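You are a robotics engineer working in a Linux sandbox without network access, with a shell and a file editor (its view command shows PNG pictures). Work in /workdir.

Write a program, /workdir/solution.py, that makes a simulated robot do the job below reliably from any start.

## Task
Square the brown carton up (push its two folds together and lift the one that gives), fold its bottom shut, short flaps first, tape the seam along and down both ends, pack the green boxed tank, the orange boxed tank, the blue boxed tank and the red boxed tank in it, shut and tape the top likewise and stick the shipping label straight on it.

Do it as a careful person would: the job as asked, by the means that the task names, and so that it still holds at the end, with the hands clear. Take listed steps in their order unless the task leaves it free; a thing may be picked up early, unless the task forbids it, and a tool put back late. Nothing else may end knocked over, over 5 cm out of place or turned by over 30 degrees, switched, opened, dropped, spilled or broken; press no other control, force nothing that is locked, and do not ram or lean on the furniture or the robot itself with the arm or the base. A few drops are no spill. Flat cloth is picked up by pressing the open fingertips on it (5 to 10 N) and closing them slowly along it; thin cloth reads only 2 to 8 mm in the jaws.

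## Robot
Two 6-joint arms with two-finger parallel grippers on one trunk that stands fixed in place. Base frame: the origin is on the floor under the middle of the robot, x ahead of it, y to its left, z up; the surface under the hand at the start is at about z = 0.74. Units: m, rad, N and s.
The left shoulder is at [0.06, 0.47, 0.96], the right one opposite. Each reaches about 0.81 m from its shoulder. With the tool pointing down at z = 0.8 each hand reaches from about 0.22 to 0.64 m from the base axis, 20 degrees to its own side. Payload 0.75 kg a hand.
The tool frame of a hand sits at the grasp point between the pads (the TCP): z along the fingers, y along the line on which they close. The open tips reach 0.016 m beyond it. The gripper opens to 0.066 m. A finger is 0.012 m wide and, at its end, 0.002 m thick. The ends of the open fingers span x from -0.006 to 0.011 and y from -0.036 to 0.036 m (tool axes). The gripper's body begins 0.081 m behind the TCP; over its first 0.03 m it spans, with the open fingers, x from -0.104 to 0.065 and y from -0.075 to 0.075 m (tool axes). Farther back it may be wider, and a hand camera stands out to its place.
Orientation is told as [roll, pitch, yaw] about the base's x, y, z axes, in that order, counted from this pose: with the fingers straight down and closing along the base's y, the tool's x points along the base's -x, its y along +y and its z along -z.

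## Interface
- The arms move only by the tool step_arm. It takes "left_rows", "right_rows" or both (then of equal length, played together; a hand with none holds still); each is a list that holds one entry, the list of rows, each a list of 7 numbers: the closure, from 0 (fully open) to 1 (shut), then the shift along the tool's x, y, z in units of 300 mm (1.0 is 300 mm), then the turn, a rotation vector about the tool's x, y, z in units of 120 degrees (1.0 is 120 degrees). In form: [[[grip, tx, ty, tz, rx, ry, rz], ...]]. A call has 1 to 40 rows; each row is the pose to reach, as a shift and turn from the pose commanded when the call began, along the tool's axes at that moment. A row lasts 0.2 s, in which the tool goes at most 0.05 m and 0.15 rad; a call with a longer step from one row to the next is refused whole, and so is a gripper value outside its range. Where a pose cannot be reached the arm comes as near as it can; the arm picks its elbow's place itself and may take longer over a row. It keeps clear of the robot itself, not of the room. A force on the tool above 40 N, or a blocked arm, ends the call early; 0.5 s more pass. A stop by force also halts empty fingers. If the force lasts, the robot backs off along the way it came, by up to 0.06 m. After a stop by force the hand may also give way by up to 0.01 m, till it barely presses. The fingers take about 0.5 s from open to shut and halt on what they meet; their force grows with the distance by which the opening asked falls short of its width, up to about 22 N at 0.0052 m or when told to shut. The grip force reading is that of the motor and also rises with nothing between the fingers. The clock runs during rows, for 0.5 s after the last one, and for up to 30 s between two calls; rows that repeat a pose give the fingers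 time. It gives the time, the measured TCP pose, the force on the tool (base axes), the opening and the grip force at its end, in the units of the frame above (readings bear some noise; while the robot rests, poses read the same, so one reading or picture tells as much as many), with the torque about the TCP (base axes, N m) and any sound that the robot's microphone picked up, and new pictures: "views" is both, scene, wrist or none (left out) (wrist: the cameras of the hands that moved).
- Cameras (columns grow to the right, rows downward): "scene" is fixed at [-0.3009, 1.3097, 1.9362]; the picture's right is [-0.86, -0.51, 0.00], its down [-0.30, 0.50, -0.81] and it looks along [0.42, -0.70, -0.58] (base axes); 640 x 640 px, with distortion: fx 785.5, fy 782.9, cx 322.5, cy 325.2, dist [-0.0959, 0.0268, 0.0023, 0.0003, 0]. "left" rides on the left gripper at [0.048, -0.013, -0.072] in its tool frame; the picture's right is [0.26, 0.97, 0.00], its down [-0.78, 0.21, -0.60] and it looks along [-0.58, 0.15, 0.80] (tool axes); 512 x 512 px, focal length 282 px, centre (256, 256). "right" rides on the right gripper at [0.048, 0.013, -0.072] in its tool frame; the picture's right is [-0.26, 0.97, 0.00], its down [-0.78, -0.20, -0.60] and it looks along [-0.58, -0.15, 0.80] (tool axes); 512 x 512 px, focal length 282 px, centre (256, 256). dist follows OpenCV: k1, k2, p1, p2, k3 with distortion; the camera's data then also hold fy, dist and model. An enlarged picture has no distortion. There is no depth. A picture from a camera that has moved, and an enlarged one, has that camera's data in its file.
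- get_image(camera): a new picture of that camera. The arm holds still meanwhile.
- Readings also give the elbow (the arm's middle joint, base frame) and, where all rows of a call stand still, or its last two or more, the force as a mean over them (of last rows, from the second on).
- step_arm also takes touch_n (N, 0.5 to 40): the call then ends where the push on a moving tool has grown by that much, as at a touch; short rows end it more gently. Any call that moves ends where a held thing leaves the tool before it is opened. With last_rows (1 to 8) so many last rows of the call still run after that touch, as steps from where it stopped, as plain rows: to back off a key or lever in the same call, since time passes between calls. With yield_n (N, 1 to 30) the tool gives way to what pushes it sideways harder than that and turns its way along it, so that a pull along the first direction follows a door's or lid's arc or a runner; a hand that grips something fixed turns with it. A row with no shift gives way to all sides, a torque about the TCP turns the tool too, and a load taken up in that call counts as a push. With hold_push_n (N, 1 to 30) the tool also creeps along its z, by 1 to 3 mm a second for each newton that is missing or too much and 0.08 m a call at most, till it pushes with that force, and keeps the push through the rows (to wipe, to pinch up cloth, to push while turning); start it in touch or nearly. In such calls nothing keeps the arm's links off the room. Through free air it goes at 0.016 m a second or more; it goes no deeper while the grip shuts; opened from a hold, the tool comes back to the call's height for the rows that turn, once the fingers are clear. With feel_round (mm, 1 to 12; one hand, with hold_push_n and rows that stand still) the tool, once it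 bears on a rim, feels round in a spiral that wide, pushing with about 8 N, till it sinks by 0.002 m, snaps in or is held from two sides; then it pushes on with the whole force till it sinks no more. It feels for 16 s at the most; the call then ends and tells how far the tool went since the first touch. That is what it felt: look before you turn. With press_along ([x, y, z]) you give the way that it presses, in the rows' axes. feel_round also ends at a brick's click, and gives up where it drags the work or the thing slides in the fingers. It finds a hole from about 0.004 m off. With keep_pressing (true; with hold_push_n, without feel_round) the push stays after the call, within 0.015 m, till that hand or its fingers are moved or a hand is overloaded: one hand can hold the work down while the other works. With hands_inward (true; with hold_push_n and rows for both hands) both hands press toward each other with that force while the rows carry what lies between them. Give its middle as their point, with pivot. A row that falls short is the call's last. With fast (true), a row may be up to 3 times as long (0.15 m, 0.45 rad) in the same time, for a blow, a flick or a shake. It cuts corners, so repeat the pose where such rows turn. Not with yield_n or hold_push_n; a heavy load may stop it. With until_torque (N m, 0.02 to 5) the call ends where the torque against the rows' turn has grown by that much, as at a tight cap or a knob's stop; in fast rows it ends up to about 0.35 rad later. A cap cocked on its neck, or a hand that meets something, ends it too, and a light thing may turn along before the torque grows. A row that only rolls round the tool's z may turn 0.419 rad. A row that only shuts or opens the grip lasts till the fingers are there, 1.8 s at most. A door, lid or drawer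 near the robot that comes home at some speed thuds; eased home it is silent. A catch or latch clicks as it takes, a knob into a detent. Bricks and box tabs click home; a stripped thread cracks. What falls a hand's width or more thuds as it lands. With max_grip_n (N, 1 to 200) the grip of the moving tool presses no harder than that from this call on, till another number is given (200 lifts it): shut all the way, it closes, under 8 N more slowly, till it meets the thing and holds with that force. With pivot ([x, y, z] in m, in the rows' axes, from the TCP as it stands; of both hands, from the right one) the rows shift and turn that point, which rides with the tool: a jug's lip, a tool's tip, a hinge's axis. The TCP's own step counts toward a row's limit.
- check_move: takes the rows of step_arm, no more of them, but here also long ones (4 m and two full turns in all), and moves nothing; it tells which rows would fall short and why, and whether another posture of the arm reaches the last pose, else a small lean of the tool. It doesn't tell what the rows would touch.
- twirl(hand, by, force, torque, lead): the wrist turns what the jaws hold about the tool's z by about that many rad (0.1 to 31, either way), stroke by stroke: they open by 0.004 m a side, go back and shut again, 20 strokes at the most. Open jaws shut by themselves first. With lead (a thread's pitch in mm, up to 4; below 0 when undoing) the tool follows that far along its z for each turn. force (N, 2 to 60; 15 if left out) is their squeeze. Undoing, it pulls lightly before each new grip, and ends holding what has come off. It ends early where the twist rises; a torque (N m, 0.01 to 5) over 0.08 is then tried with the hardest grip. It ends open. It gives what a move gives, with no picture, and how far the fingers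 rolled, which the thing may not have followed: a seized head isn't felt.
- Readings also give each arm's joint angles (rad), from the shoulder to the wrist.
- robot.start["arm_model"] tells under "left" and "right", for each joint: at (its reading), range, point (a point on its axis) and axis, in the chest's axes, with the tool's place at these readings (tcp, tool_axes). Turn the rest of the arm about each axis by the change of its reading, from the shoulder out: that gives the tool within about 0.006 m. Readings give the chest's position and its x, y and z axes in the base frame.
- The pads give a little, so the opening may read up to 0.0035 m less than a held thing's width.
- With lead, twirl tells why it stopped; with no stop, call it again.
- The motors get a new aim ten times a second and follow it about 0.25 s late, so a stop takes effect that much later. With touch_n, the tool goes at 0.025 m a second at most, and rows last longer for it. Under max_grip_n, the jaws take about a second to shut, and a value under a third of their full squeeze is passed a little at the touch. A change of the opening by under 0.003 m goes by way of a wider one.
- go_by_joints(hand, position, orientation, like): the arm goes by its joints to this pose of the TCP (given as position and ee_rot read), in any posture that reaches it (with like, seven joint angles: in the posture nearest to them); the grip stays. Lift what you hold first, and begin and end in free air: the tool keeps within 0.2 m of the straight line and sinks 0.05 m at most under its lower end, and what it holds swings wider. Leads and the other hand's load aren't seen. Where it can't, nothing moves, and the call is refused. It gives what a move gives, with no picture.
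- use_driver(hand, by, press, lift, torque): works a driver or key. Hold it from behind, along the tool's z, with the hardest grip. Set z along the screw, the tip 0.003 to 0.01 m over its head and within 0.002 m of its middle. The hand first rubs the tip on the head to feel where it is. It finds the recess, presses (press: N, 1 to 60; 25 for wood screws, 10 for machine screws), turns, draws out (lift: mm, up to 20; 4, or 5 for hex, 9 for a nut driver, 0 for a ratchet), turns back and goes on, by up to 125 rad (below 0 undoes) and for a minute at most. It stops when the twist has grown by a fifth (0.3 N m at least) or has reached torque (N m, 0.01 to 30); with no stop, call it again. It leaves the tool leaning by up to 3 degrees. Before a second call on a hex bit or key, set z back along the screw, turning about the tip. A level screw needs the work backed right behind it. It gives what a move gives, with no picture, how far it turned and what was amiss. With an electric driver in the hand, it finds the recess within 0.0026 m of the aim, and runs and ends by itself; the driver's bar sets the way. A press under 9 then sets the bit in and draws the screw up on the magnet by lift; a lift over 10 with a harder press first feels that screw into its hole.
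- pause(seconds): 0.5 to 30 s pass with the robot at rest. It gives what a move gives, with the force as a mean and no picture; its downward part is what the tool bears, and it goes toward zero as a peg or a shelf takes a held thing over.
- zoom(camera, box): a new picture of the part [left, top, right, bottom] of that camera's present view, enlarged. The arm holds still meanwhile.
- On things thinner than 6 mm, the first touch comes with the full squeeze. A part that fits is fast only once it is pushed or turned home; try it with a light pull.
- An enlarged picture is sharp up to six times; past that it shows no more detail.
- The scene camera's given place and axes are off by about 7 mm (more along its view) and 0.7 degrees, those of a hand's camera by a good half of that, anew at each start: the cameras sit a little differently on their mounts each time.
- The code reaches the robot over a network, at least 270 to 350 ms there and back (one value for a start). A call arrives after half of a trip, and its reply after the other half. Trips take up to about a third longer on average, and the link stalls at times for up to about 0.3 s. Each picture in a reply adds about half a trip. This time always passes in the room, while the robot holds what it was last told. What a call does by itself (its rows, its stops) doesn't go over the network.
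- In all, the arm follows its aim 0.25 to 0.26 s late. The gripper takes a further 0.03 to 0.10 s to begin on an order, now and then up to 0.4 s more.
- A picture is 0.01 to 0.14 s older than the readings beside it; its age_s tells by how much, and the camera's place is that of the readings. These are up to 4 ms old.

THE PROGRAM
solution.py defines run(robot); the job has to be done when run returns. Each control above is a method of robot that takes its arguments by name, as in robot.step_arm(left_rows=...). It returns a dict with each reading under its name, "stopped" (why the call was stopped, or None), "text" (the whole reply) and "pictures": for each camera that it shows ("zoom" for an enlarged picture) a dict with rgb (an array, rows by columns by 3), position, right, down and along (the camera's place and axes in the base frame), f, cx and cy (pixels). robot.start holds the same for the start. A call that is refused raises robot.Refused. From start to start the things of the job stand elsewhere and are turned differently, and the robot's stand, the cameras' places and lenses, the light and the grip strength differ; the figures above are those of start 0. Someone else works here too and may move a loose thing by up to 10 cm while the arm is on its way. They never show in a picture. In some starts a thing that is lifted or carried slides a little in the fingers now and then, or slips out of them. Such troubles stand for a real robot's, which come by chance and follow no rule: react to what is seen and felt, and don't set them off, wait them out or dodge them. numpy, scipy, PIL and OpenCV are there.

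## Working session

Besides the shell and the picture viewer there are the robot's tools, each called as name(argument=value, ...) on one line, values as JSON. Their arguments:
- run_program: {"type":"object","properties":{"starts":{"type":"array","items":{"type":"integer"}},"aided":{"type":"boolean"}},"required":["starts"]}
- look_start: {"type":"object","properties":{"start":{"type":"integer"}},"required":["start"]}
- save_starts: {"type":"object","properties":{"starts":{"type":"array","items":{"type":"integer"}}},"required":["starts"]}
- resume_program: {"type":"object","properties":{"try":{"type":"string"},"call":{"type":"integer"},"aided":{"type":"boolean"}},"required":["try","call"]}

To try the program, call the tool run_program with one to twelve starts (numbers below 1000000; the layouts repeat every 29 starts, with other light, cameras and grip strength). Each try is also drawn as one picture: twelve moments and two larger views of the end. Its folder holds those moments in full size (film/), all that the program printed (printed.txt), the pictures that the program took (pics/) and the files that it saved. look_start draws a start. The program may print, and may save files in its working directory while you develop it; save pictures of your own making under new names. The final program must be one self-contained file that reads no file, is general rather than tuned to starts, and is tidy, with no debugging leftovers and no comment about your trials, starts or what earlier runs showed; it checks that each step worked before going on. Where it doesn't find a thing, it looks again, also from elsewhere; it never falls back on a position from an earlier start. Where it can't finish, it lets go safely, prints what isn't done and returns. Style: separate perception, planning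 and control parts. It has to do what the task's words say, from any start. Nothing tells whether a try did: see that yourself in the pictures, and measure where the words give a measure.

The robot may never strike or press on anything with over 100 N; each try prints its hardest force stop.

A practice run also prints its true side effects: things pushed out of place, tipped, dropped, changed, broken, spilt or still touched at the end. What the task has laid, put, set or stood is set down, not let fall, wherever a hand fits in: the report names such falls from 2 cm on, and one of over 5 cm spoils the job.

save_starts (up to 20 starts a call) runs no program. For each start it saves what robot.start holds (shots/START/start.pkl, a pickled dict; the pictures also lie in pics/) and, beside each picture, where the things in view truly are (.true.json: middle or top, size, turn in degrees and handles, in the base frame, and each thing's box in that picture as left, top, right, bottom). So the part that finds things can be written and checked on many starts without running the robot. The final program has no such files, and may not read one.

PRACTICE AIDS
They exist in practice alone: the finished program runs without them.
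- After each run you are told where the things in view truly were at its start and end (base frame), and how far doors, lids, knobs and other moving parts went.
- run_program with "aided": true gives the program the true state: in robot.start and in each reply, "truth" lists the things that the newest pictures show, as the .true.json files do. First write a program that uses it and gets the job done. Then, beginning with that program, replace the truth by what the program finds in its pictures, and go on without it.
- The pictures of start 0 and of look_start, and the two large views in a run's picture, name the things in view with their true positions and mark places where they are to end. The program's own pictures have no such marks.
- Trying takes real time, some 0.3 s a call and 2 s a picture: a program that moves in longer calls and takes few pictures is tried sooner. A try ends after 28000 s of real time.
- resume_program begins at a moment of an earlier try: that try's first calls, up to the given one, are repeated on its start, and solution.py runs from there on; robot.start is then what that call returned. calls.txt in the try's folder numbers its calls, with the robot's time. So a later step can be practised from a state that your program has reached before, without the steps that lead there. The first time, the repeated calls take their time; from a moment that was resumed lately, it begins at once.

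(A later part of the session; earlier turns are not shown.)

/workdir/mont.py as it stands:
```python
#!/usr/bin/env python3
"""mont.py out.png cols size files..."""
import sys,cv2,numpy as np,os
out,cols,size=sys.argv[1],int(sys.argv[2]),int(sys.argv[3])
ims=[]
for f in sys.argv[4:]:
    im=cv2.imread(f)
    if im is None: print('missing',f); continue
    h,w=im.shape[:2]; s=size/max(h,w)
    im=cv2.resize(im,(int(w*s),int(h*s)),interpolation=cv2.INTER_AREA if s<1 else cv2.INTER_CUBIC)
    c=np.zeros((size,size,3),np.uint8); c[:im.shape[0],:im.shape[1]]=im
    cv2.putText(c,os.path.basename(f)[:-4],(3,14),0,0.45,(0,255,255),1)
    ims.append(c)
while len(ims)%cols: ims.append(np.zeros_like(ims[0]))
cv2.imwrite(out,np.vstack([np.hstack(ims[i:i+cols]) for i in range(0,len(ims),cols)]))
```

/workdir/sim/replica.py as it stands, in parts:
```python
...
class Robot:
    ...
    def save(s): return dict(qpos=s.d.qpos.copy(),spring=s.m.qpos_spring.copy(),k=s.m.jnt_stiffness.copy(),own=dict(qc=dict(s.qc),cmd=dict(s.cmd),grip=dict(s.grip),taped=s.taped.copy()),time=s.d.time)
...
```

View /tmp/m.png

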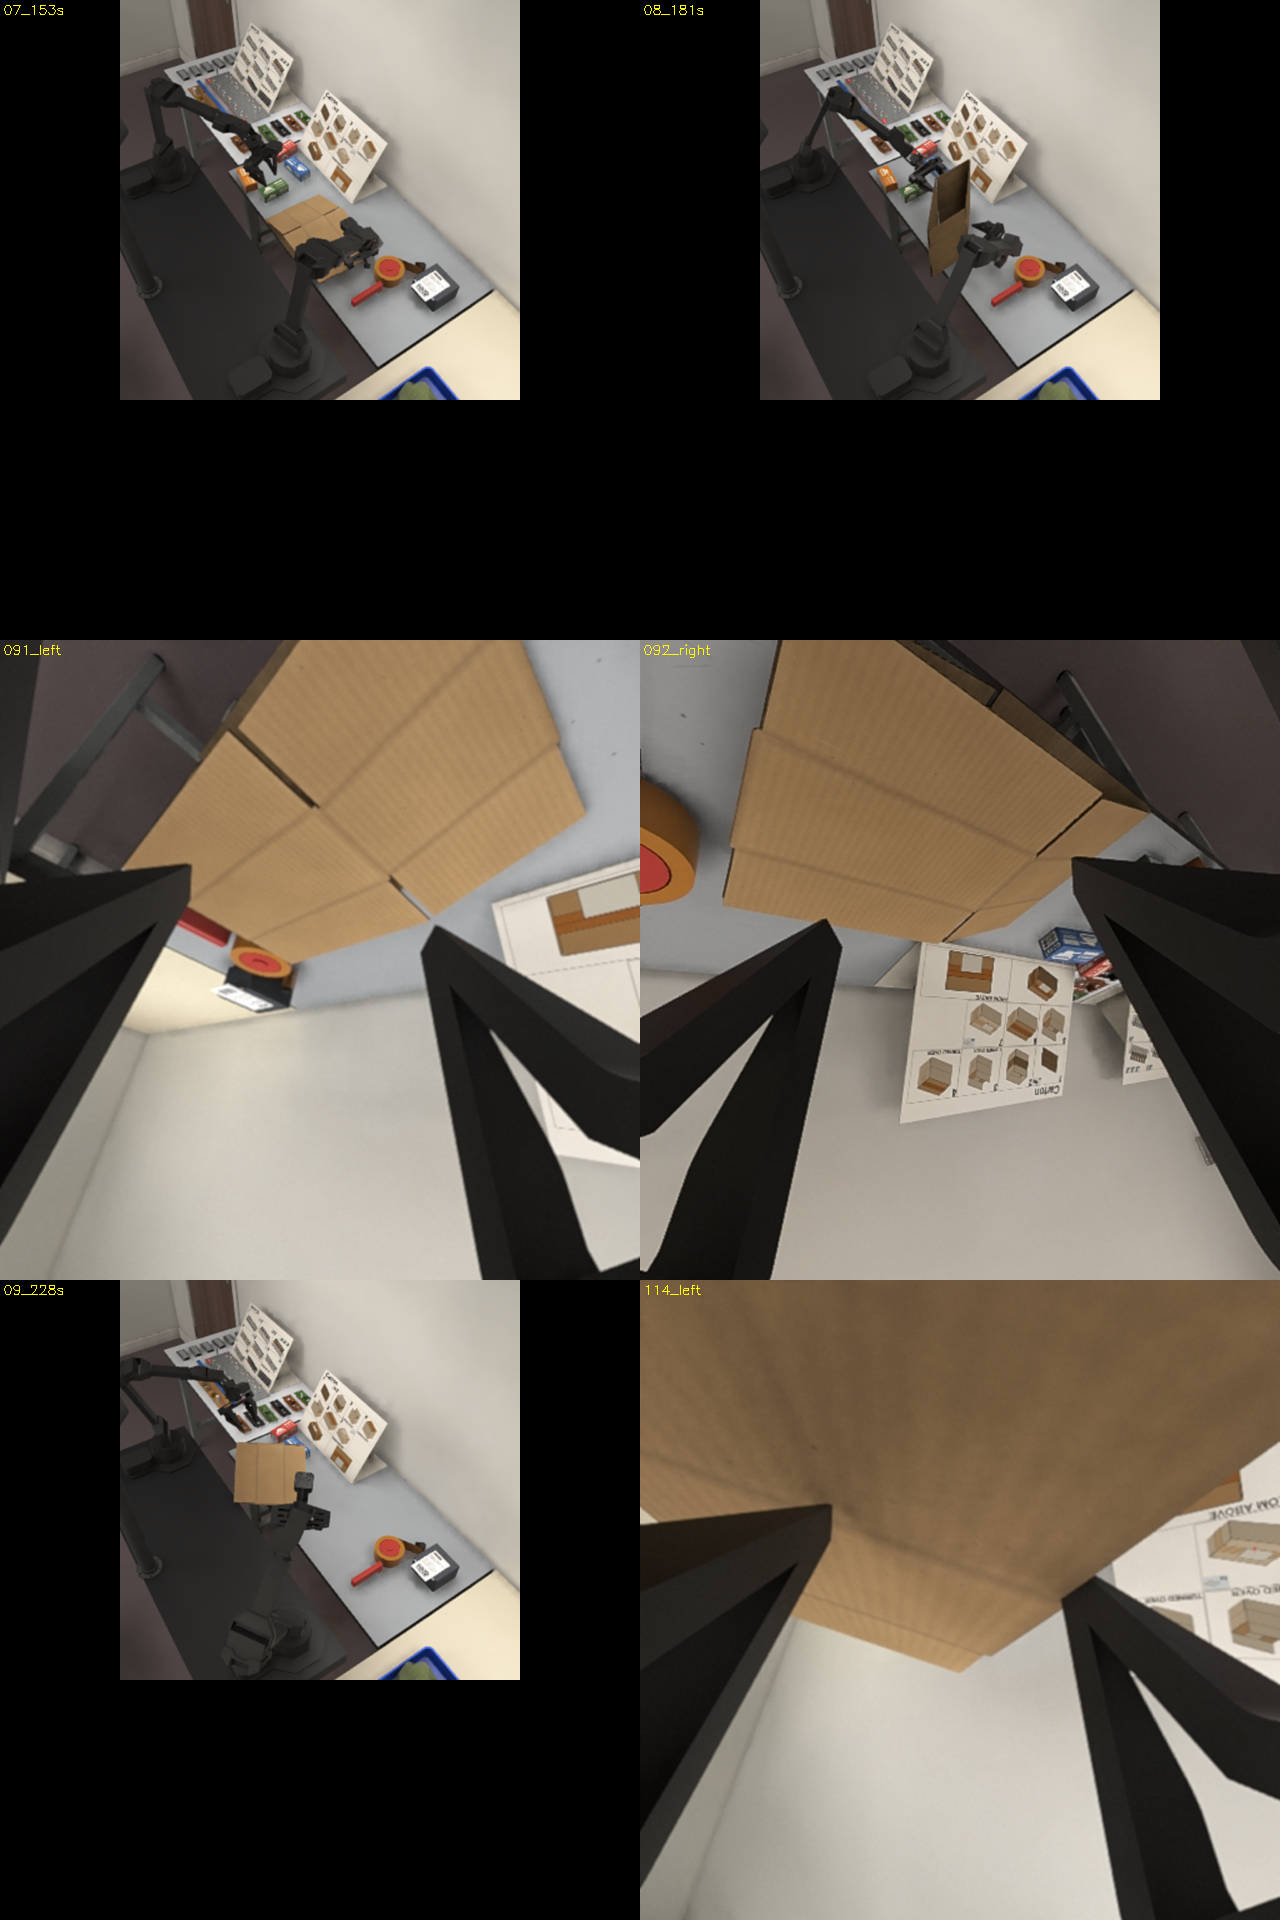

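```bash
cd /workdir; grep -n "^def \|^class \|    def " src/7_job.py; 
```

```text
13:class Bench:
16:    def __init__(self, robot):
26:    def work_spot(self):
29:    def note(self, name, frame, extents=None):
33:    def note_parts(self, name, frame, parts):
37:    def note_standing_carton(self, frame, form=None):
43:    def blocks(self, *without):
46:    def travel(self, tools, **options):
50:    def park(self, *hands):
53:    def look(self, hands, target, dip, distance, aside=0, azimuth=None, spin=0):
65:    def find(self, name, model, hands, dip, distance, middle=np.zeros(3), **options):
78:    def find_lying_carton(self, angle):
83:    def find_carton(self, hands=HANDS):
89:    def check_carton(self, hand="left"):
96:    def find_fallen_gun(self):
111:    def seam_is_taped(self):
118:    def survey(self):
151:def write_off_load(bench, arm):
158:def back_off(rig, hand):
165:def leave_gun(bench):
180:def let_go(bench):
197:def recovering(bench):
206:def slide_flat_carton(bench, angle, end):
218:def bring_flat_carton(bench, angle):
230:def folds_held(rig, frame):
235:def push_folds(bench, frame, force):
253:def lift_fold(bench, frame, force):
269:def check_hold(rig, to_left):
276:def stand_up(bench, frame, angle):
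305:def shift_carton(bench, seen, place):
312:    def go(share, push, speed=0.08, **where):
328:def bring_carton(bench, place):
338:def square_up(bench):
355:def crease_short_flaps(bench):
368:def fold_long_flaps(bench):
402:def lift_gun(bench, grip, width, way):
416:def take_gun(bench):
435:def put_gun_back(bench):
448:def fetch_gun(bench):
472:def seen_grip(bench, top, grip):
485:def run_tape(bench, carton):
492:    def tools(steps):
496:    def beside(y, z):       # as nearly level as the table allows, which levers least on the jaws
499:    def lead(*steps):
502:    def roll(way, force, steps, run_out=()):
527:def tape_seam(bench):
550:def shut_flaps(bench):
557:def turn_over(bench):
562:    def holds(frame, rise, tilt, roll=0, out=0.0):
583:def flare_long_flaps(bench, seen):
597:def grip_tank(bench, paint, tumbled):
621:def take_tank(bench, paint, tumbled=False):
638:def set_tank_down(bench, place):
649:def clear_work_area(bench):
655:    def further(paint):
670:def shove_aside(bench, start, end):
680:def stow_tank(bench, berth):
684:    def at(y, height):
687:    def sinks(y, height):
712:def pack_tank(bench, paint, berth):
726:def pack(bench):
734:def shut_top(bench):
739:def take_label(bench, place):
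760:def aim_label(bench, top, swing):
774:def lay_label(bench, top, aim, swing):
780:    def over(y, z):
796:def stick_label(bench):
814:def run(robot):
```

```bash
cd /workdir; sed -n 65,110p src/7_job.py; sed -n 197,354p src/7_job.py; ls runs/079_start114/pics/*.png | sed 's/.*\///' | tr '\n' ' '
```

```text
    def find(self, name, model, hands, dip, distance, middle=np.zeros(3), **options):
        """Look for a thing round its last known place, or where a part of it showed, from one side after another."""
        near = hint = self.places[name]
        earlier = []
        for aside, lower, further in ((0, 0, 0), (30, 6, 0.03), (-30, 6, 0.06), (0, 0, 0.14), (-15, 12, 0.02), (55, -8, 0.04)):
            new = self.look(hands, apply(hint, middle), dip - lower, distance + further, aside)
            for pictures in [new] + [earlier + new] * bool(earlier):
                seen = locate(model, near, pictures, radius=0.22 if earlier else 0.13, **options)
                if seen.good:
                    return seen
            earlier, hint = new, seen.frame if seen.support > 0.3 else near
        raise Trouble(f"the {name} {'tank ' * (name in TANK_PAINTS)}isn't to be seen")

    def find_lying_carton(self, angle):
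        seen = self.find("carton", lying_parts, HANDS, 45, 0.4, np.array([0, -0.08, 0.02]), form=[angle * DEG], unsure=[0.2])
        self.note_parts("carton", seen.frame, lying_parts(seen.form))
        return seen.frame, seen.form[0] / DEG

    def find_carton(self, hands=HANDS):
        unsure = np.r_[0.1, np.repeat([0.15, 0.03], 4) * (self.flaps < 90)]
        seen = self.find("carton", carton_parts, hands, 38, 0.42, form=np.r_[0, self.flaps * DEG], unsure=unsure)
        self.note_standing_carton(seen.frame, seen.form)
        return seen

    def check_carton(self, hand="left"):
        """The carton's frame as it was seen before, unless one hand now sees it elsewhere."""
        before = self.places["carton"]
        if is_near(self.find_carton([hand]).frame, before, 0.008, 3):
            self.places["carton"] = before
        return self.places["carton"]

    def find_fallen_gun(self):
        """How the gun rests, whichever way it is turned, between where it fell and its home."""
        for share, aside in ((0.5, 0), (0, 25), (1, -25)):
            near = blend(self.places["gun"], self.gun_home, share)[:3, 3]
            pictures = [picture for side in (-20, 20) for picture in self.look(["right"], near, 55, 0.42, aside + side)]
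            sightings = [(locate(fallen_gun_parts(rest), pose(near, turn(yaw * DEG * EZ)), pictures, radius=0.22, swing=1), rest)
                         for rest in GUN_RESTS for yaw in (0, 120, -120)]
            seen, rest = max(sightings, key=lambda sighting: sighting[0].count * sighting[0].support)
            if seen.support > 0.42 and seen.count > 60:
                pictures += self.look(["right"], seen.frame[:3, 3], 62, 0.3)
                seen = fit(fallen_gun_parts(rest), seen.frame, np.zeros(0), [0.01, 0.01, 0, 0, 0, 0.1], pictures)
                self.note_parts("gun", seen.frame, fallen_gun_parts(rest)(()))
                return rest
        raise Trouble("the fallen tape gun isn't to be seen")

def recovering(bench):
    """If there is trouble, free the hands for another try."""
    try:
        yield
    except Trouble as trouble:
        print(f"Setback: {trouble}.")
        let_go(bench)


def slide_flat_carton(bench, angle, end):
    """Press the lying carton flat and drag it to a place."""
    rig, start, tops = bench.rig, bench.places["carton"], np.array([0.007, 0.009])
    on = partial(dragging_flat, far=comfort("left", [dragging_flat(start, tops, False)["left"]]) < 0.06)
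    bench.travel(on(start, tops + 0.03 + SHORT * sin(angle)))
    rig.move(on(start, tops), speed=0.03)
    rig.push({hand: -5 * EZ for hand in HANDS})
    rig.move(paths([on(blend(start, end, share), tops) for share in (0.5, 1)]), speed=0.04, spin=0.2)
    rig.move(on(end, tops + 0.04), speed=0.06, push=NO_PUSH)
    bench.note_parts("carton", end, flat_parts(()))


def bring_flat_carton(bench, angle):
    """Have the carton lie flat where there is room at both of its folds; returns its frame there."""
    for _ in range(3):
        end = roomy_place(bench.places["carton"], bench.edge, bench.blocks("carton")[1:])
        if angle > 8 or not is_near(bench.places["carton"], end, 0.008, 2.3):
            slide_flat_carton(bench, angle, end)
        frame, angle = bench.find_lying_carton(2)
        if is_near(frame, end, 0.018, 5):
            break
    return frame


def folds_held(rig, frame):
    """Whether the flat carton is still between the fingertips."""
    return (rig["left"].tip - rig["right"].tip) @ frame[:3, 1] > LONG + SHORT - 0.004


def push_folds(bench, frame, force):
    """Push the two folds together till the right one gives. Returns the tips' heights on the table, or None if one slid off."""
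    rig, ys, closed = bench.rig, AT_FOLDS, (0.135, -0.276)
    bench.travel(on_flat(frame, (0.1, -0.27), (0.05, 0.05)))
    rig.move(paths([on_flat(frame, y, (z, z)) for y, z in (((0.1, -0.27), 0.016), (ys, 0.014), (ys, 0.006))]), speed=0.05)
    rig.settle(*HANDS)
    rig.move(on_flat(frame, ys, (0, 0)), speed=0.01, push={hand: -5 * EZ for hand in HANDS})
    heights = np.clip([rig[hand].tip[2] - TABLE for hand in HANDS], -0.004, 0.003)
    rig.move(on_flat(frame, ys, heights + (0.0005, 0.0015)), push=NO_PUSH)
    rig.move(on_flat(frame, closed, heights + (0.0005, 0.0015)), speed=0.03)
    rig.push(inward(frame[:3, 1], 8), rest=0)
    rig.move(on_flat(frame, closed, heights + (0.0005, 0.019)), speed=0.03)
    for stage in ((16, 5, 0.002), (22, 5, 0.002), (force, 12, 0), (7, 14, -0.004)):
        if folds_held(rig, frame):
            rig.squeeze(*stage)
    return heights if folds_held(rig, frame) else None


def lift_fold(bench, frame, force):
    """Make a fold give, raise it and let it sink to where it stays."""
    rig, along, heights = bench.rig, frame[:3, 1], push_folds(bench, frame, force)
    frame = between_tips(frame, rig["left"].tip, rig["right"].tip)
    if heights is not None:
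        rig.move(paths([lifting_fold(frame, heights, angle) for angle in (11, 15, 20, 25)]), speed=0.06, push=inward(along, 9))
        frames = [shifted(frame, -0.004 * k * along) for k in range(1, 6)]
        rig.move(paths([lifting_fold(frame, heights, angle) for frame, angle in zip(frames, range(35, 76, 10))]),
                 speed=0.06, push=inward(along, 2))
        frame = frames[-1]
        rig.move(paths([lifting_fold(frame, heights, angle, 0.004) for angle in range(67, 26, -10)]
                       + [lifting_fold(frame, heights, 27, 0.025)]), speed=0.08, push=NO_PUSH)
    rig.shift({"left": 0.06 * EZ + 0.005 * along, "right": 0.04 * EZ}, push=NO_PUSH)
    bench.note_parts("carton", frame, lying_parts([22 * DEG]))


def check_hold(rig, to_left):
    """Hands that press toward each other go past their goals once nothing is between them."""
    left, right = (rig[hand].tip - apply(rig[hand].goal, TIP) for hand in HANDS)
    if (right - left) @ to_left > 0.009:
        raise Trouble("the carton has slipped from the fingers")


def stand_up(bench, frame, angle):
    """Take the opened carton by its folds, stand it on its top flaps and bend it past square so that it stays square."""
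    rig, along = bench.rig, frame[:3, 1]
    loose = lying_cradles(frame, angle + 3, (0.006, 0.02))
    bench.travel({hand: shifted(tool, 0.045 * EZ) for hand, tool in loose.items()})
    rig.move({hand: shifted(tool, 0.01 * EZ) for hand, tool in loose.items()})
    rig.move(loose, speed=0.02)
    rig.move(lying_cradles(frame, angle + 10), speed=0.04, push=inward(along, 4))
    for opened, dip, *gaps in ((50, 50, 0.066, 0.06), (68, 25, 0.05, 0.04), (76, 15, 0.04, 0.04),
                               (84, 15, 0.052, 0.052), (92, 15, 0.066, 0.066)):
        rig.move(rocked_cradles(frame, opened, dip, gaps), speed=0.08, spin=0.5, opening=dict(zip(HANDS, gaps)), push=inward(along, 3))
        check_hold(rig, along)
    start, place = frame @ pose((0, -0.08, 0)), (np.clip(bench.edge + 0.12, 0.39, 0.45), -0.05)
    end = pose((*place, TABLE), start[:3, :3])
    rolling = ((94, 5, 0.2), (98, 30, 0.22), (104, 60, 0.212), (109, 85, 0.163), (111, 90, 0.143), (113, 90, 0.131))
    rig.move(paths([rolled_cradles(shifted(blend(start, end, roll / 90), height * EZ), opened, roll) for opened, roll, height in rolling]),
             speed=0.1, spin=0.6, push=inward(along, 4))
    rises = {hand: (arm.tool - arm.goal)[2, 3] for hand, arm in rig.arms.items()}
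    caught = {hand: rise for hand, rise in rises.items() if rise > 0.02}       # on a wall's edge, if the carton has slid down
    if not caught:
        middle = spot((*place, 92), TABLE + 0.13)
        rig.move(paths([rolled_cradles(blend(shifted(end, 0.131 * EZ), middle, share), 113 + 17 * share, 90) for share in (0.5, 1)]),
                 speed=0.05, push=inward(middle[:3, 1], 4))
    leaving = paths([rolled_cradles(spot((*place, azimuth), TABLE + 0.13), opened, 90, back)
                     for opened, azimuth, back in ((115, 98, 0), (100, 102, 0), (90, 102, 0), (90, 102, 0.045))])
    rig.move({hand: [shifted(tool, caught.get(hand, 0) * EZ) for tool in leaving[hand]] for hand in HANDS}, speed=0.04, push=NO_PUSH)
    bench.note_standing_carton(spot((*place, 70), TABLE + LONG_HINGE + FLAP))


def shift_carton(bench, seen, place):
    """Slide the standing carton between the fingertips to a place, or half the way if it has far to turn."""
    rig, start, end = bench.rig, seen.frame, spot(place, seen.frame[2, 3])
    end = blend(start, end, 1 if apart(start, end)[1] < 53 * DEG else 0.5)
    holds = plan_shift(start, end, bench.blocks("carton", "flaps"), bench.obstacles["flaps"])
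    force = 8 if bench.flaps[4:].any() else 6       # walls with open flaps at both ends are weaker

    def go(share, push, speed=0.08, **where):
        frame = blend(start, end, share)
        rig.move({hand: on_wall(frame, hold, **where) for hand, hold in holds.items()}, speed=speed, spin=0.4,
                 push=inward(frame[:3, :3] @ heading(holds["left"][0] * DEG), push))

    rig.set_jaws(left=FULL_OPENING, right=FULL_OPENING)
    bench.travel({hand: on_wall(start, hold, 0.02) for hand, hold in holds.items()})
    go(0, 0, 0.04)
    go(0, force)
    for share in np.linspace(0, 1, 2 + int(apart(start, end)[1] / 0.3))[1:]:
        go(share, force, rise=0.002)
    go(1, force, rise=-0.002)
    go(1, 0, 0.05, out=0.02)
    bench.note_standing_carton(end, seen.form)


def bring_carton(bench, place):
    """Have the carton stand at a place; returns its sighting there."""
    for _ in range(6):
        seen = bench.find_carton()
        if is_near(seen.frame, spot(place, seen.frame[2, 3]), 0.012, 5):
            return seen
        shift_carton(bench, seen, place)
    raise Trouble("the carton doesn't stay where it is put")


def square_up(bench):
    clear_work_area(bench)
    angle = 0
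    for force in (26, 24, 27, 23, 29, 25):
        with recovering(bench):
            lift_fold(bench, bring_flat_carton(bench, angle), force)
        frame, angle = bench.find_lying_carton(20)
        if angle > 13:
            with recovering(bench):
                stand_up(bench, frame, angle)
                if abs(bench.find_carton().form[0]) < 12 * DEG:
                    return
            bench.places["carton"] = frame
            angle = bench.find_lying_carton(25)[1]
    raise Trouble("the carton can't be squared up")


000_left.png 000_right.png 000_scene.png 006_left.png 010_left.png 013_left.png 015_left.png 018_left.png 020_left.png 024_right.png 028_right.png 031_right.png 033_right.png 036_right.png 038_right.png 042_left.png 045_left.png 047_right.png 050_right.png 062_left.png 063_right.png 091_left.png 092_right.png 114_left.png 115_right.png 119_left.png 120_right.png 124_left.png 125_right.png 128_left.png 129_right.png 133_left.png 134_right.png 138_left.png 139_right.png 144_left.png 145_right.png 149_left.png 150_right.png 154_left.png 155_right.png 158_left.png 159_right.png 163_left.png 164_right.png 167_left.png 168_right.png 
```

```bash
cd /workdir; P=runs/079_start114/pics; ./mont.py /tmp/m.png 4 400 $P/114_left.png $P/115_right.png $P/119_left.png $P/120_right.png $P/124_left.png $P/125_right.png $P/128_left.png $P/129_right.png $P/133_left.png $P/134_right.png $P/138_left.png $P/139_right.png; python3 -c "
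from PIL import Image
im=Image.open('runs/079_start114/film/08_181s.png'); print(im.size)
im.crop((100,110,300,310)).resize((900,900),Image.LANCZOS).save('/tmp/m2.png')"; head -3 runs/079_start114/calls.txt; cat $P/114_left.json
```

```text
(640, 400)
1 0.9 s go_by_joints
2 4.2 s step_arm
3 5.3 s go_by_joints
{"position": [0.2318, 0.2265, 1.1319], "right": [0.6996, 0.6775, -0.2271], "down": [0.3773, -0.0803, 0.9226], "along": [0.6067, -0.7312, -0.3118], "f": 282.5, "cx": 256.0, "cy": 256.0, "age_s": 0.041}
```

View /tmp/m.png

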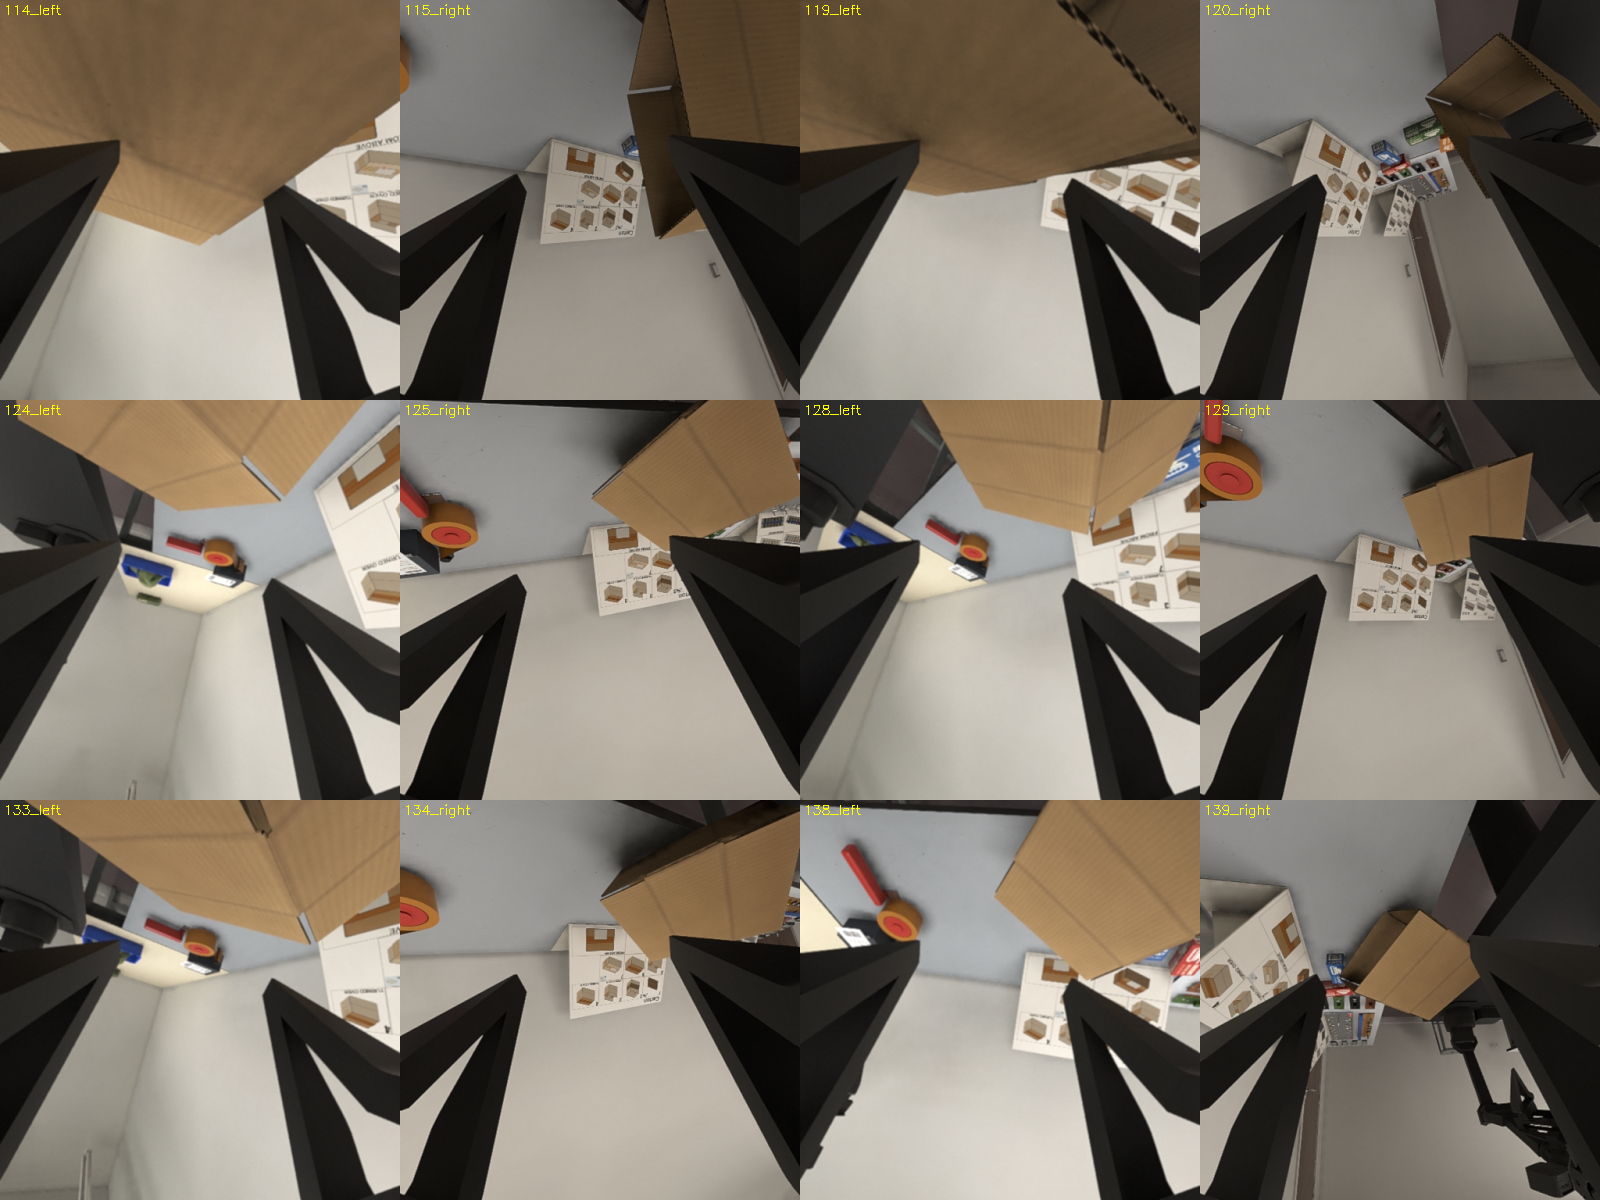

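View /tmp/m2.png

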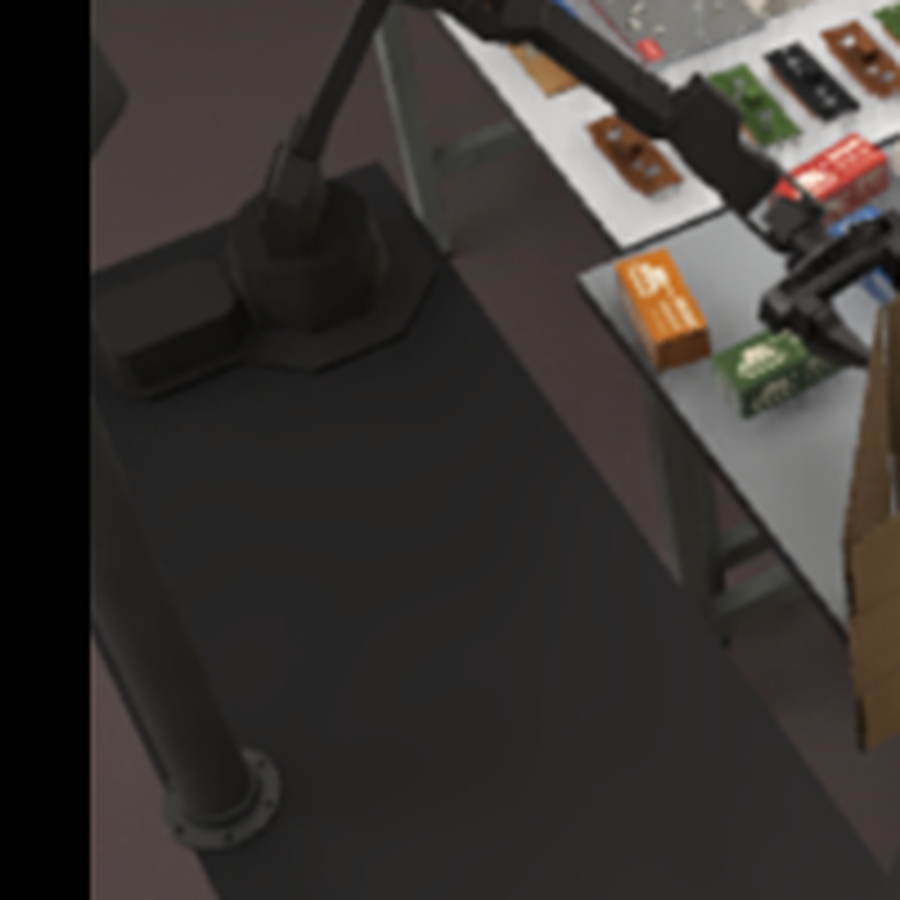

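```bash
cd /workdir; python3 -c "
from PIL import Image
im=Image.open('runs/079_start114/film/08_181s.png')
im.crop((220,120,400,300)).resize((900,900),Image.LANCZOS).save('/tmp/m2.png')"; for s in 110 111 112; do echo $s; awk '{d=$2-p; p=$2; if (NR>55 && NR<105) printf "%s:%s(%.1f) ", $1, substr($4,1,4), d}' runs/079_start$s/calls.txt; echo; done; grep -n -A22 "^def cradles\|^def lying_cradles\|^def rocked_cradles\|^def rolled_cradles" src/5_plans.py | head -90
```

```text
110
56:step(1.6) 57:step(4.9) 58:step(2.2) 59:get_(0.3) 60:get_(0.5) 61:step(5.1) 62:step(2.1) 63:step(2.6) 64:step(1.3) 65:step(1.0) 66:step(1.0) 67:step(1.7) 68:step(1.0) 69:step(1.7) 70:step(1.0) 71:step(1.5) 72:step(1.8) 73:step(1.2) 74:go_b(1.1) 75:step(5.1) 76:go_b(1.1) 77:step(2.2) 78:get_(0.4) 79:get_(0.5) 80:step(5.4) 81:step(2.2) 82:step(2.2) 83:step(1.5) 84:step(1.6) 85:step(1.8) 86:step(4.8) 87:step(2.3) 88:get_(0.3) 89:get_(0.5) 90:step(4.9) 91:step(1.8) 92:step(2.5) 93:step(1.7) 94:step(1.2) 95:step(1.6) 96:step(1.1) 97:step(1.4) 98:step(1.9) 99:step(1.8) 100:step(3.2) 101:step(3.6) 102:step(1.9) 103:step(3.0) 104:step(2.9) 
111
56:step(1.0) 57:step(1.0) 58:step(1.6) 59:step(1.7) 60:step(1.6) 61:step(2.0) 62:step(1.0) 63:step(2.2) 64:step(1.0) 65:step(1.6) 66:step(3.7) 67:step(2.4) 68:step(2.0) 69:step(1.4) 70:step(3.4) 71:step(1.6) 72:step(5.0) 73:step(2.2) 74:get_(0.3) 75:get_(0.5) 76:step(5.0) 77:step(2.1) 78:step(2.4) 79:step(1.0) 80:step(1.6) 81:step(1.0) 82:step(1.6) 83:step(1.0) 84:step(1.4) 85:step(1.8) 86:step(1.8) 87:step(3.2) 88:step(3.6) 89:step(1.8) 90:step(3.0) 91:step(2.8) 92:step(1.2) 93:go_b(1.0) 94:step(5.3) 95:go_b(1.0) 96:step(2.3) 97:get_(0.3) 98:get_(0.4) 99:step(3.1) 100:step(2.2) 101:step(1.0) 102:step(1.4) 103:step(1.8) 104:step(2.2) 
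112
56:step(1.4) 57:step(2.8) 58:step(1.7) 59:step(5.0) 60:step(2.4) 61:get_(0.4) 62:get_(0.5) 63:step(5.2) 64:step(2.2) 65:step(2.6) 66:step(1.1) 67:step(1.8) 68:step(1.1) 69:step(1.7) 70:step(1.1) 71:step(1.5) 72:step(2.0) 73:step(2.0) 74:step(3.4) 75:step(3.8) 76:step(1.9) 77:step(3.3) 78:step(3.0) 79:step(1.3) 80:go_b(1.2) 81:step(5.2) 82:go_b(1.1) 83:step(2.6) 84:get_(0.5) 85:get_(0.6) 86:step(3.5) 87:step(2.4) 88:step(1.2) 89:step(1.6) 90:step(1.9) 91:step(2.1) 92:step(2.5) 93:step(1.9) 94:step(1.2) 95:step(1.4) 96:step(1.3) 97:step(4.3) 98:step(1.3) 99:step(3.2) 100:go_b(1.2) 101:step(6.2) 102:go_b(1.1) 103:step(5.4) 104:get_(0.4) 
90:def cradles(frame, middle, angle, slope, dips, gaps, backs=(0, 0)):
91-    """Each hand has one fold between its open fingertips; the line between the folds has this middle and slope."""
92-    span, inner = diagonal(angle)
93-    tools = {}
94-    for (hand, side), dip, gap, back in zip(SIDE.items(), dips, gaps, backs):
95-        upper, lower = (angle - inner + slope, inner - slope)[::side]
96-        over, under = np.tan(min(89, upper + dip) * DEG), np.tan(max(0, lower - dip) * DEG)
97-        fold = middle + side * (span / 2 + BOARD + back) * np.array([0, cos(slope), -sin(slope)])
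98-        rotation, depth = pointing(-90 * side, dip, -90 * side), gap / (over + under)
99-        upward = rotation[:, 1] * np.sign(rotation[2, 1])
100-        tools[hand] = frame @ tip_at(fold + depth * rotation[:, 2] + (gap / 2 - depth * under) * upward, rotation)
101-    return tools
102-
103-
104:def lying_cradles(frame, angle, backs=(0, 0)):
105-    span, inner = diagonal(angle)
106-    middle = np.array([0, 0.13 - span / 2 * cos(inner), 0.001 + span / 2 * sin(inner)])
107-    return cradles(frame, middle, angle, inner, (np.clip(58, 86 - angle, 90 - angle), 70), (FULL_OPENING,) * 2, backs)
108-
109-
110:def rocked_cradles(frame, angle, dip, gaps):
111-    """The carton rests on its lower corner with both folds at one height."""
112-    return cradles(frame, np.array([0, -0.08, 0.008 + LONG * sin(diagonal(angle)[1])]), angle, 0, (dip, dip), gaps)
113-
114-
115:def rolled_cradles(middle, angle, roll, back=0.0):
116-    """The carton hangs by its folds, rolled about the line between them, which is the y axis of `middle`."""
117-    dips = 15 * cos(roll) + np.array([-0.6, 1]) * (angle / 2 - diagonal(angle)[1]) * sin(roll)
118-    tools = cradles(middle @ about(0 * EZ, roll * DEG * EY), 0 * EZ, angle, 0, dips, (FULL_OPENING,) * 2, (back, back))
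119-    return {hand: tool @ about(TIP, -EY * 20 * DEG * sin(roll)) for hand, tool in tools.items()}
120-
121-
122-def squaring_room():
123-    """Points on the ends of the flat carton, and on the fingers that open it."""
124-    rim = [(x, y, 0.003) for x in np.linspace(-0.13, 0.13, 9) for y in (0.128, 0.085, 0.045, -0.288)]
125-    tools = [*on_flat(np.eye(4), AT_FOLDS, (0, 0)).values()]
126-    tools += [lying_cradles(pose(x * EX), 25, (0.003, 0))["left"] for x in (0.005, 0.02)]
127-    fingers = [apply(tool, corners[8::3]) for tool in tools
128-               for length in (0, 0.02, 0.04, 0.055) for _, corners in finger_parts(FULL_OPENING, length)]
129-    return np.array(rim), np.vstack(fingers)
130-
131-
132-def roomy_place(frame, edge, blocks):
133-    """Where the flat carton leaves room for the fingers at its folds, near enough for the arms to push hard."""
134-    options = np.array([(x, frame[1, 3] + y, yaw) for x in np.arange(max(edge + 0.07, 0.39), 0.47, 0.01)
135-                        for y in np.arange(-0.08, 0.141, 0.005) for yaw in (-0.1, -0.05, 0, 0.05, 0.1)])
136-    places = [pose((x, y, TABLE), turn(yaw * EZ)) for x, y, yaw in options]
137-
```

View /tmp/m2.png

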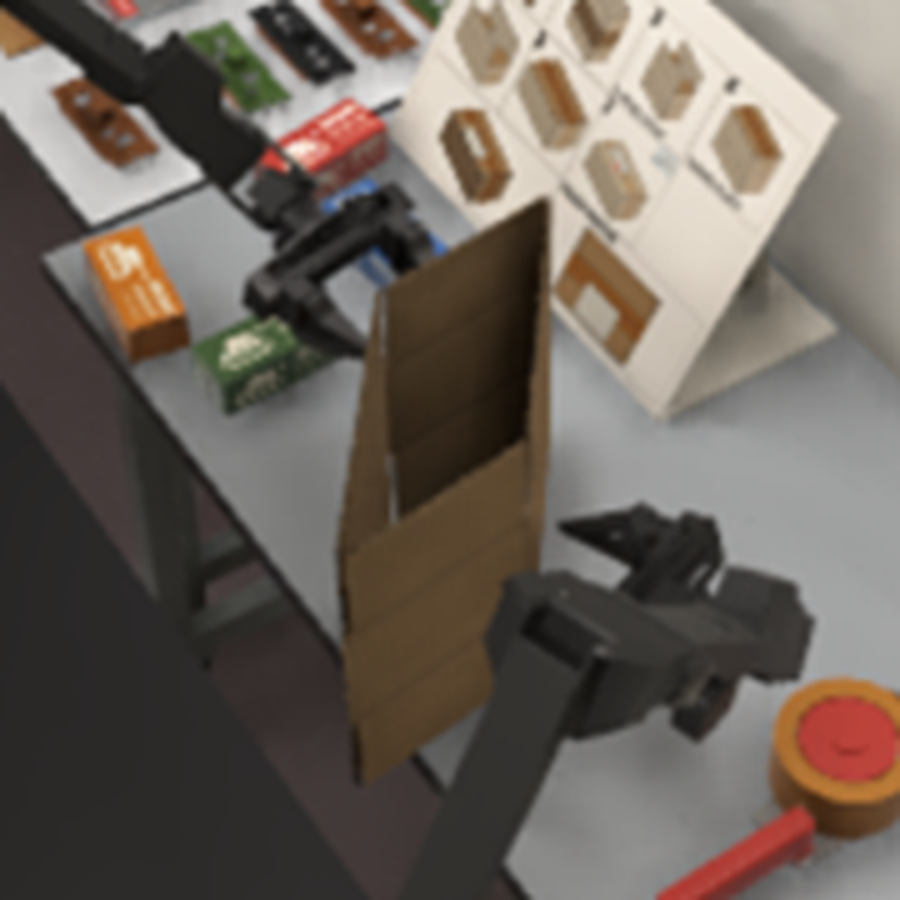

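```bash
cd /workdir; ls runs/079_start113/pics/*.png | sed 's/.*\///; s/.png//' | tr '\n' ' '; ls runs/079_start113/film; sed -n 151,196p src/7_job.py; sed -n 402,549p src/7_job.py
```

```text
000_left 000_right 000_scene 006_left 009_left 012_left 014_left 017_left 019_left 023_right 027_right 030_right 032_right 035_right 037_right 041_left 044_left 046_right 049_right 052_left 070_left 090_left 116_left 117_right 144_left 145_right 164_left 165_right 175_left 176_right 188_left 189_right 202_left 203_right 228_left 229_right 232_right 234_right 242_left 245_left 289_left 292_right 294_left 297_right 299_right 302_right 309_right 311_right 313_right 321_right 323_right 325_right 332_right 334_right 336_right 344_right 346_right 348_right 355_right 357_right 359_right 369_left 370_right 382_left 383_right 397_left 398_right 401_left 402_right 412_left 413_right 424_left 434_right 446_left 455_right 464_right 472_left 481_right 490_right 498_left 506_right 519_left 520_right 533_left 534_right 546_left 547_right 569_left 572_right 574_right 576_right 583_right 586_right 588_right 595_right 597_right 599_right 606_right 608_right 610_right 617_right 620_right 622_right 629_right 631_right 633_right 00_0s.png
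01_41s.png
02_94s.png
03_132s.png
04_185s.png
05_261s.png
06_412s.png
07_568s.png
08_699s.png
09_818s.png
10_1008s.png
11_1160s.png
def write_off_load(bench, arm):
    """What has left a hand is expected below it."""
    bench.note(arm.held, level(arm.tool @ inverse(arm.grip), bench.places[arm.held][2, 3]))
    bench.gun_astray |= arm.held == "gun"
    arm.carry(None)


def back_off(rig, hand):
    arm = rig[hand]
    for offset in (0.05 * EZ - 0.02 * arm.goal[:3, 2], 0.04 * unit(SHOULDER[hand] + 0.5 * EZ - arm.tip)):
        with suppress(Trouble):
            return rig.shift({hand: offset}, speed=0.05, push=NO_PUSH)


def leave_gun(bench):
    """Put the tape gun back or, failing that, set it down right below the hand."""
    rig, arm = bench.rig, bench.rig["right"]
    with suppress(Trouble):
        if not bench.gun_astray:
            return put_gun_back(bench)
    if arm.held:
        with suppress(Trouble):
            if not arm.has_lost_load:
                rig.move({"right": leaned_out(gun_on_table(arm.goal @ inverse(arm.grip)) @ arm.grip)}, speed=0.05)
        write_off_load(bench, arm)
    rig.set_jaws(right=FULL_OPENING)
    back_off(rig, "right")


def let_go(bench):
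    """Back both hands off and put down what they hold."""
    rig = bench.rig
    for arm in rig.arms.values():
        if arm.has_lost_load:
            write_off_load(bench, arm)
    for hand in HANDS:
        back_off(rig, hand)
    if rig["right"].held == "gun":
        leave_gun(bench)
    if rig["left"].held:
        set_tank_down(bench, bench.places[rig["left"].held])
    rig["right"].carry(None)
    rig.set_jaws(left=FULL_OPENING, right=FULL_OPENING)


@contextmanager
def lift_gun(bench, grip, width, way):
    """From above the tape gun, go down to it, grip it where it is so wide, and lift it."""
    rig = bench.rig
    rig.move({"right": way[1]}, speed=0.06)
    rig.settle("right")
    rig.set_jaws(right=0)
    if not -0.005 < rig["right"].width - width < 0.014:
        rig.set_jaws(right=FULL_OPENING)
        raise Trouble("the jaws have missed the tape gun")
    rig["right"].carry("gun", grip)
    del bench.obstacles["gun"]
    rig.move({"right": way[2:]}, speed=0.1, spin=0.5)


def take_gun(bench):
    """Grip the tape gun by its handle and raise it."""
    rig, expected, blocks = bench.rig, bench.places["gun"], bench.blocks("gun")[1:]
    rig.set_jaws(right=0.055)
    for _ in range(4):
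        lying = bench.find("gun", gun_parts, ["right"], 62, 0.24, swing=1.2).frame
        bench.note("gun", lying)
        dip, way = plan_gun_grasp(lying, blocks)
        bench.travel({"right": way[0]}, rest=1)
        seen = locate(gun_parts, lying, [rig.picture("right")])
        if not seen.good or apart(seen.frame, lying)[0] < 0.012:
            break
        bench.note("gun", seen.frame)
    if bench.gun_home is None:
        bench.gun_home = blend(expected, lying, 0.5)
    bench.gun_way = plan_gun_grasp(bench.gun_home, blocks, [dip])[1][::-1]
    lift_gun(bench, gun_grip(dip), HANDLE_WIDTH, way)


def put_gun_back(bench):
    rig, way = bench.rig, bench.gun_way
    bench.park("left")
    bench.travel({"right": way[0]})
    rig.move({"right": way[:-1]}, speed=0.08, spin=0.5)
    rig["right"].carry(None)
    rig.move({"right": way[-2]})
    rig.set_jaws(right=opening_for(rig["right"].width))
    rig.move({"right": way[-1]}, speed=0.08)
    bench.note("gun", bench.gun_home)
    rig.set_jaws(right=FULL_OPENING)


def fetch_gun(bench):
    """If the tape gun has slipped out, lay it back where it belongs; the carton may have to make room for that."""
    if not bench.gun_astray:
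        return
    bench.check_carton()
    for attempt in range(6):
        bench.park("left")
        rest = bench.find_fallen_gun()
        if rest == GUN_RESTS[0] and is_near(bench.places["gun"], bench.gun_home, 0.045, 22):
            bench.gun_astray = False
            return bench.note("gun", bench.places["gun"])
        grip, width, way, bench.gun_way = plan_gun_return(bench.places["gun"], rest, bench.gun_home, bench.blocks("gun")[1:])
        with recovering(bench):
            if attempt == 0 and clearance("right", way, opening_for(width), bench.obstacles["carton"]) < 0.005:
                bring_carton(bench, PACK_SPOT)
                continue
            bench.rig.set_jaws(right=opening_for(width))
            bench.travel({"right": way[0]})
            bench.rig.settle("right")
            lift_gun(bench, grip, width, way)
            put_gun_back(bench)
    raise Trouble("the fallen tape gun can't be laid back")


def seen_grip(bench, top, grip):
    """The gun sags in the jaws as it is raised: show it to the left camera, and return the grip as it is."""
    rig = bench.rig
    bench.travel({"right": gun_on(top, -0.17, 0.07, 110) @ grip})
    neck = rig["right"].tool @ inverse(grip) @ pose(GUN_NECK)
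    for aside in (0, 15, -15):
        pictures = bench.look(["left"], apply(top, (0, -0.17, 0.08)), 25, 0.26, azimuth=yaw_of(top) / DEG - 90 + aside)
        seen = fit(held_gun_parts, neck, np.zeros(0), [0.006, 0.0005, 0.002, 0.01, 0.03, 0.004], pictures, (20, 14, 9, 5, 3, 2))
        if seen.support > 0.45 and seen.count > 30:
            return pose(GUN_NECK) @ inverse(seen.frame) @ rig["right"].tool
    raise Trouble("the tape gun isn't to be seen in the hand")


def run_tape(bench, carton):
    """Roll tape up the far end, along the seam and down the near end, and cut it."""
    top = top_of(carton)
    rig, planned, (across, ahead, _) = bench.rig, bench.rig["right"].grip, top[:3, :3].T
    grip = seen_grip(bench, top, planned)
    end, height = OUTSIDE[1] + ROLLER_RADIUS - 0.004, ROLLER_RADIUS - 0.002

    def tools(steps):
        return [within_reach("right", shifted(gun_on(top, *step), 0.003 * across) @ grip, apply(inverse(grip), ROLLER), np.sign(step[0]))
                for step in steps]

    def beside(y, z):       # as nearly level as the table allows, which levers least on the jaws
        return y, z, np.interp(top[2, 3] + z - TABLE, (0.05, 0.065, 0.085), (26, 21, 16) if y > 0 else (143, 146, 151))

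    def lead(*steps):
        rig.move({"right": tools(steps)}, speed=0.05, push=NO_PUSH)

    def roll(way, force, steps, run_out=()):
        rig.stroke("right", tools(steps), axes(way, x=across), force, tools(run_out))

    bench.travel({"left": holding_down(top, -0.003, 0.075, 0.07)})
    lead((-0.185, 0.02, 130), beside(-0.17, -0.055))
    rig.move({"left": holding_down(top, -0.003, 0.075, 0.025)}, speed=0.05)
    rig.move({"left": holding_down(top, -0.002, 0.075, 0)}, speed=0.03, opening={"left": 0.04}, push={"left": -14 * EZ})
    roll(ahead, 4.3, [beside(-end, z) for z in (-0.055, -0.04, -0.023, -0.006)], [beside(-end, 0.002)])
    lead((-end - 0.004, 0.015, 135), (-0.128, 0.022, 115), (-0.11, 0.018, 85))
    roll(-EZ, 6, [(y, height, 79) for y in (-0.109, -0.085, -0.055, -0.025)])
    rig.move({"left": holding_down(top, 0, 0.075, 0.04)}, speed=0.05, push=NO_PUSH, opening={"left": FULL_OPENING})
    bench.flaps[:4] = 90
    bench.note_standing_carton(carton)
    bench.travel({"left": holding_down(top, 0.062, 0.025, 0.025, 50, -160)})
    rig.move({"left": holding_down(top, 0.062, 0.025, 0, 50, -160)}, speed=0.03, push={"left": -12 * EZ})
    grip = blend(grip, planned, 0.3)
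    roll(-EZ, 6, [(y, height, handle) for y, handle in ((-0.02, 79), (0.01, 78), (0.04, 77), (0.068, 73), (0.092, 66))],
         [(0.108, height, 58), (0.118, height, 50)])
    lead((0.132, 0.016, 40), (end + 0.009, 0.01, 28), beside(end + 0.01, -0.012))
    roll(-ahead, 4.3, [beside(end, z) for z in (-0.012, -0.025, -0.04, -0.053)])
    lead((end + 0.004, -0.055, 45), (end + 0.006, -0.055, 60), (end + 0.014, -0.055, 80))
    lead((0.2, -0.055, 60), (0.24, -0.055, 60))
    rig.move({"left": holding_down(top, 0.08, 0.03, 0.03, 50, -160)}, speed=0.1, push=NO_PUSH)


def tape_seam(bench):
    """Tape the upper seam, and once more if the tape shows a gap. The gun goes back over the seam, hanging straight."""
    for _ in range(4):
        fetch_gun(bench)
        bring_carton(bench, bench.work_spot)
        rolled = False
        with recovering(bench):
            take_gun(bench)
            run_tape(bench, bench.check_carton())
            rolled = True
            bench.park("left")
            bench.rig.move({"right": gun_retreat(top_of(bench.places["carton"]), bench.rig["right"].grip)}, speed=0.15)
            put_gun_back(bench)
        bench.gun_astray |= not rolled and bench.gun_home is not None
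        with recovering(bench):
            if rolled and bench.seam_is_taped():
                break
    else:
        raise Trouble("the tape doesn't cover the seam")
    with recovering(bench):
        fetch_gun(bench)
```

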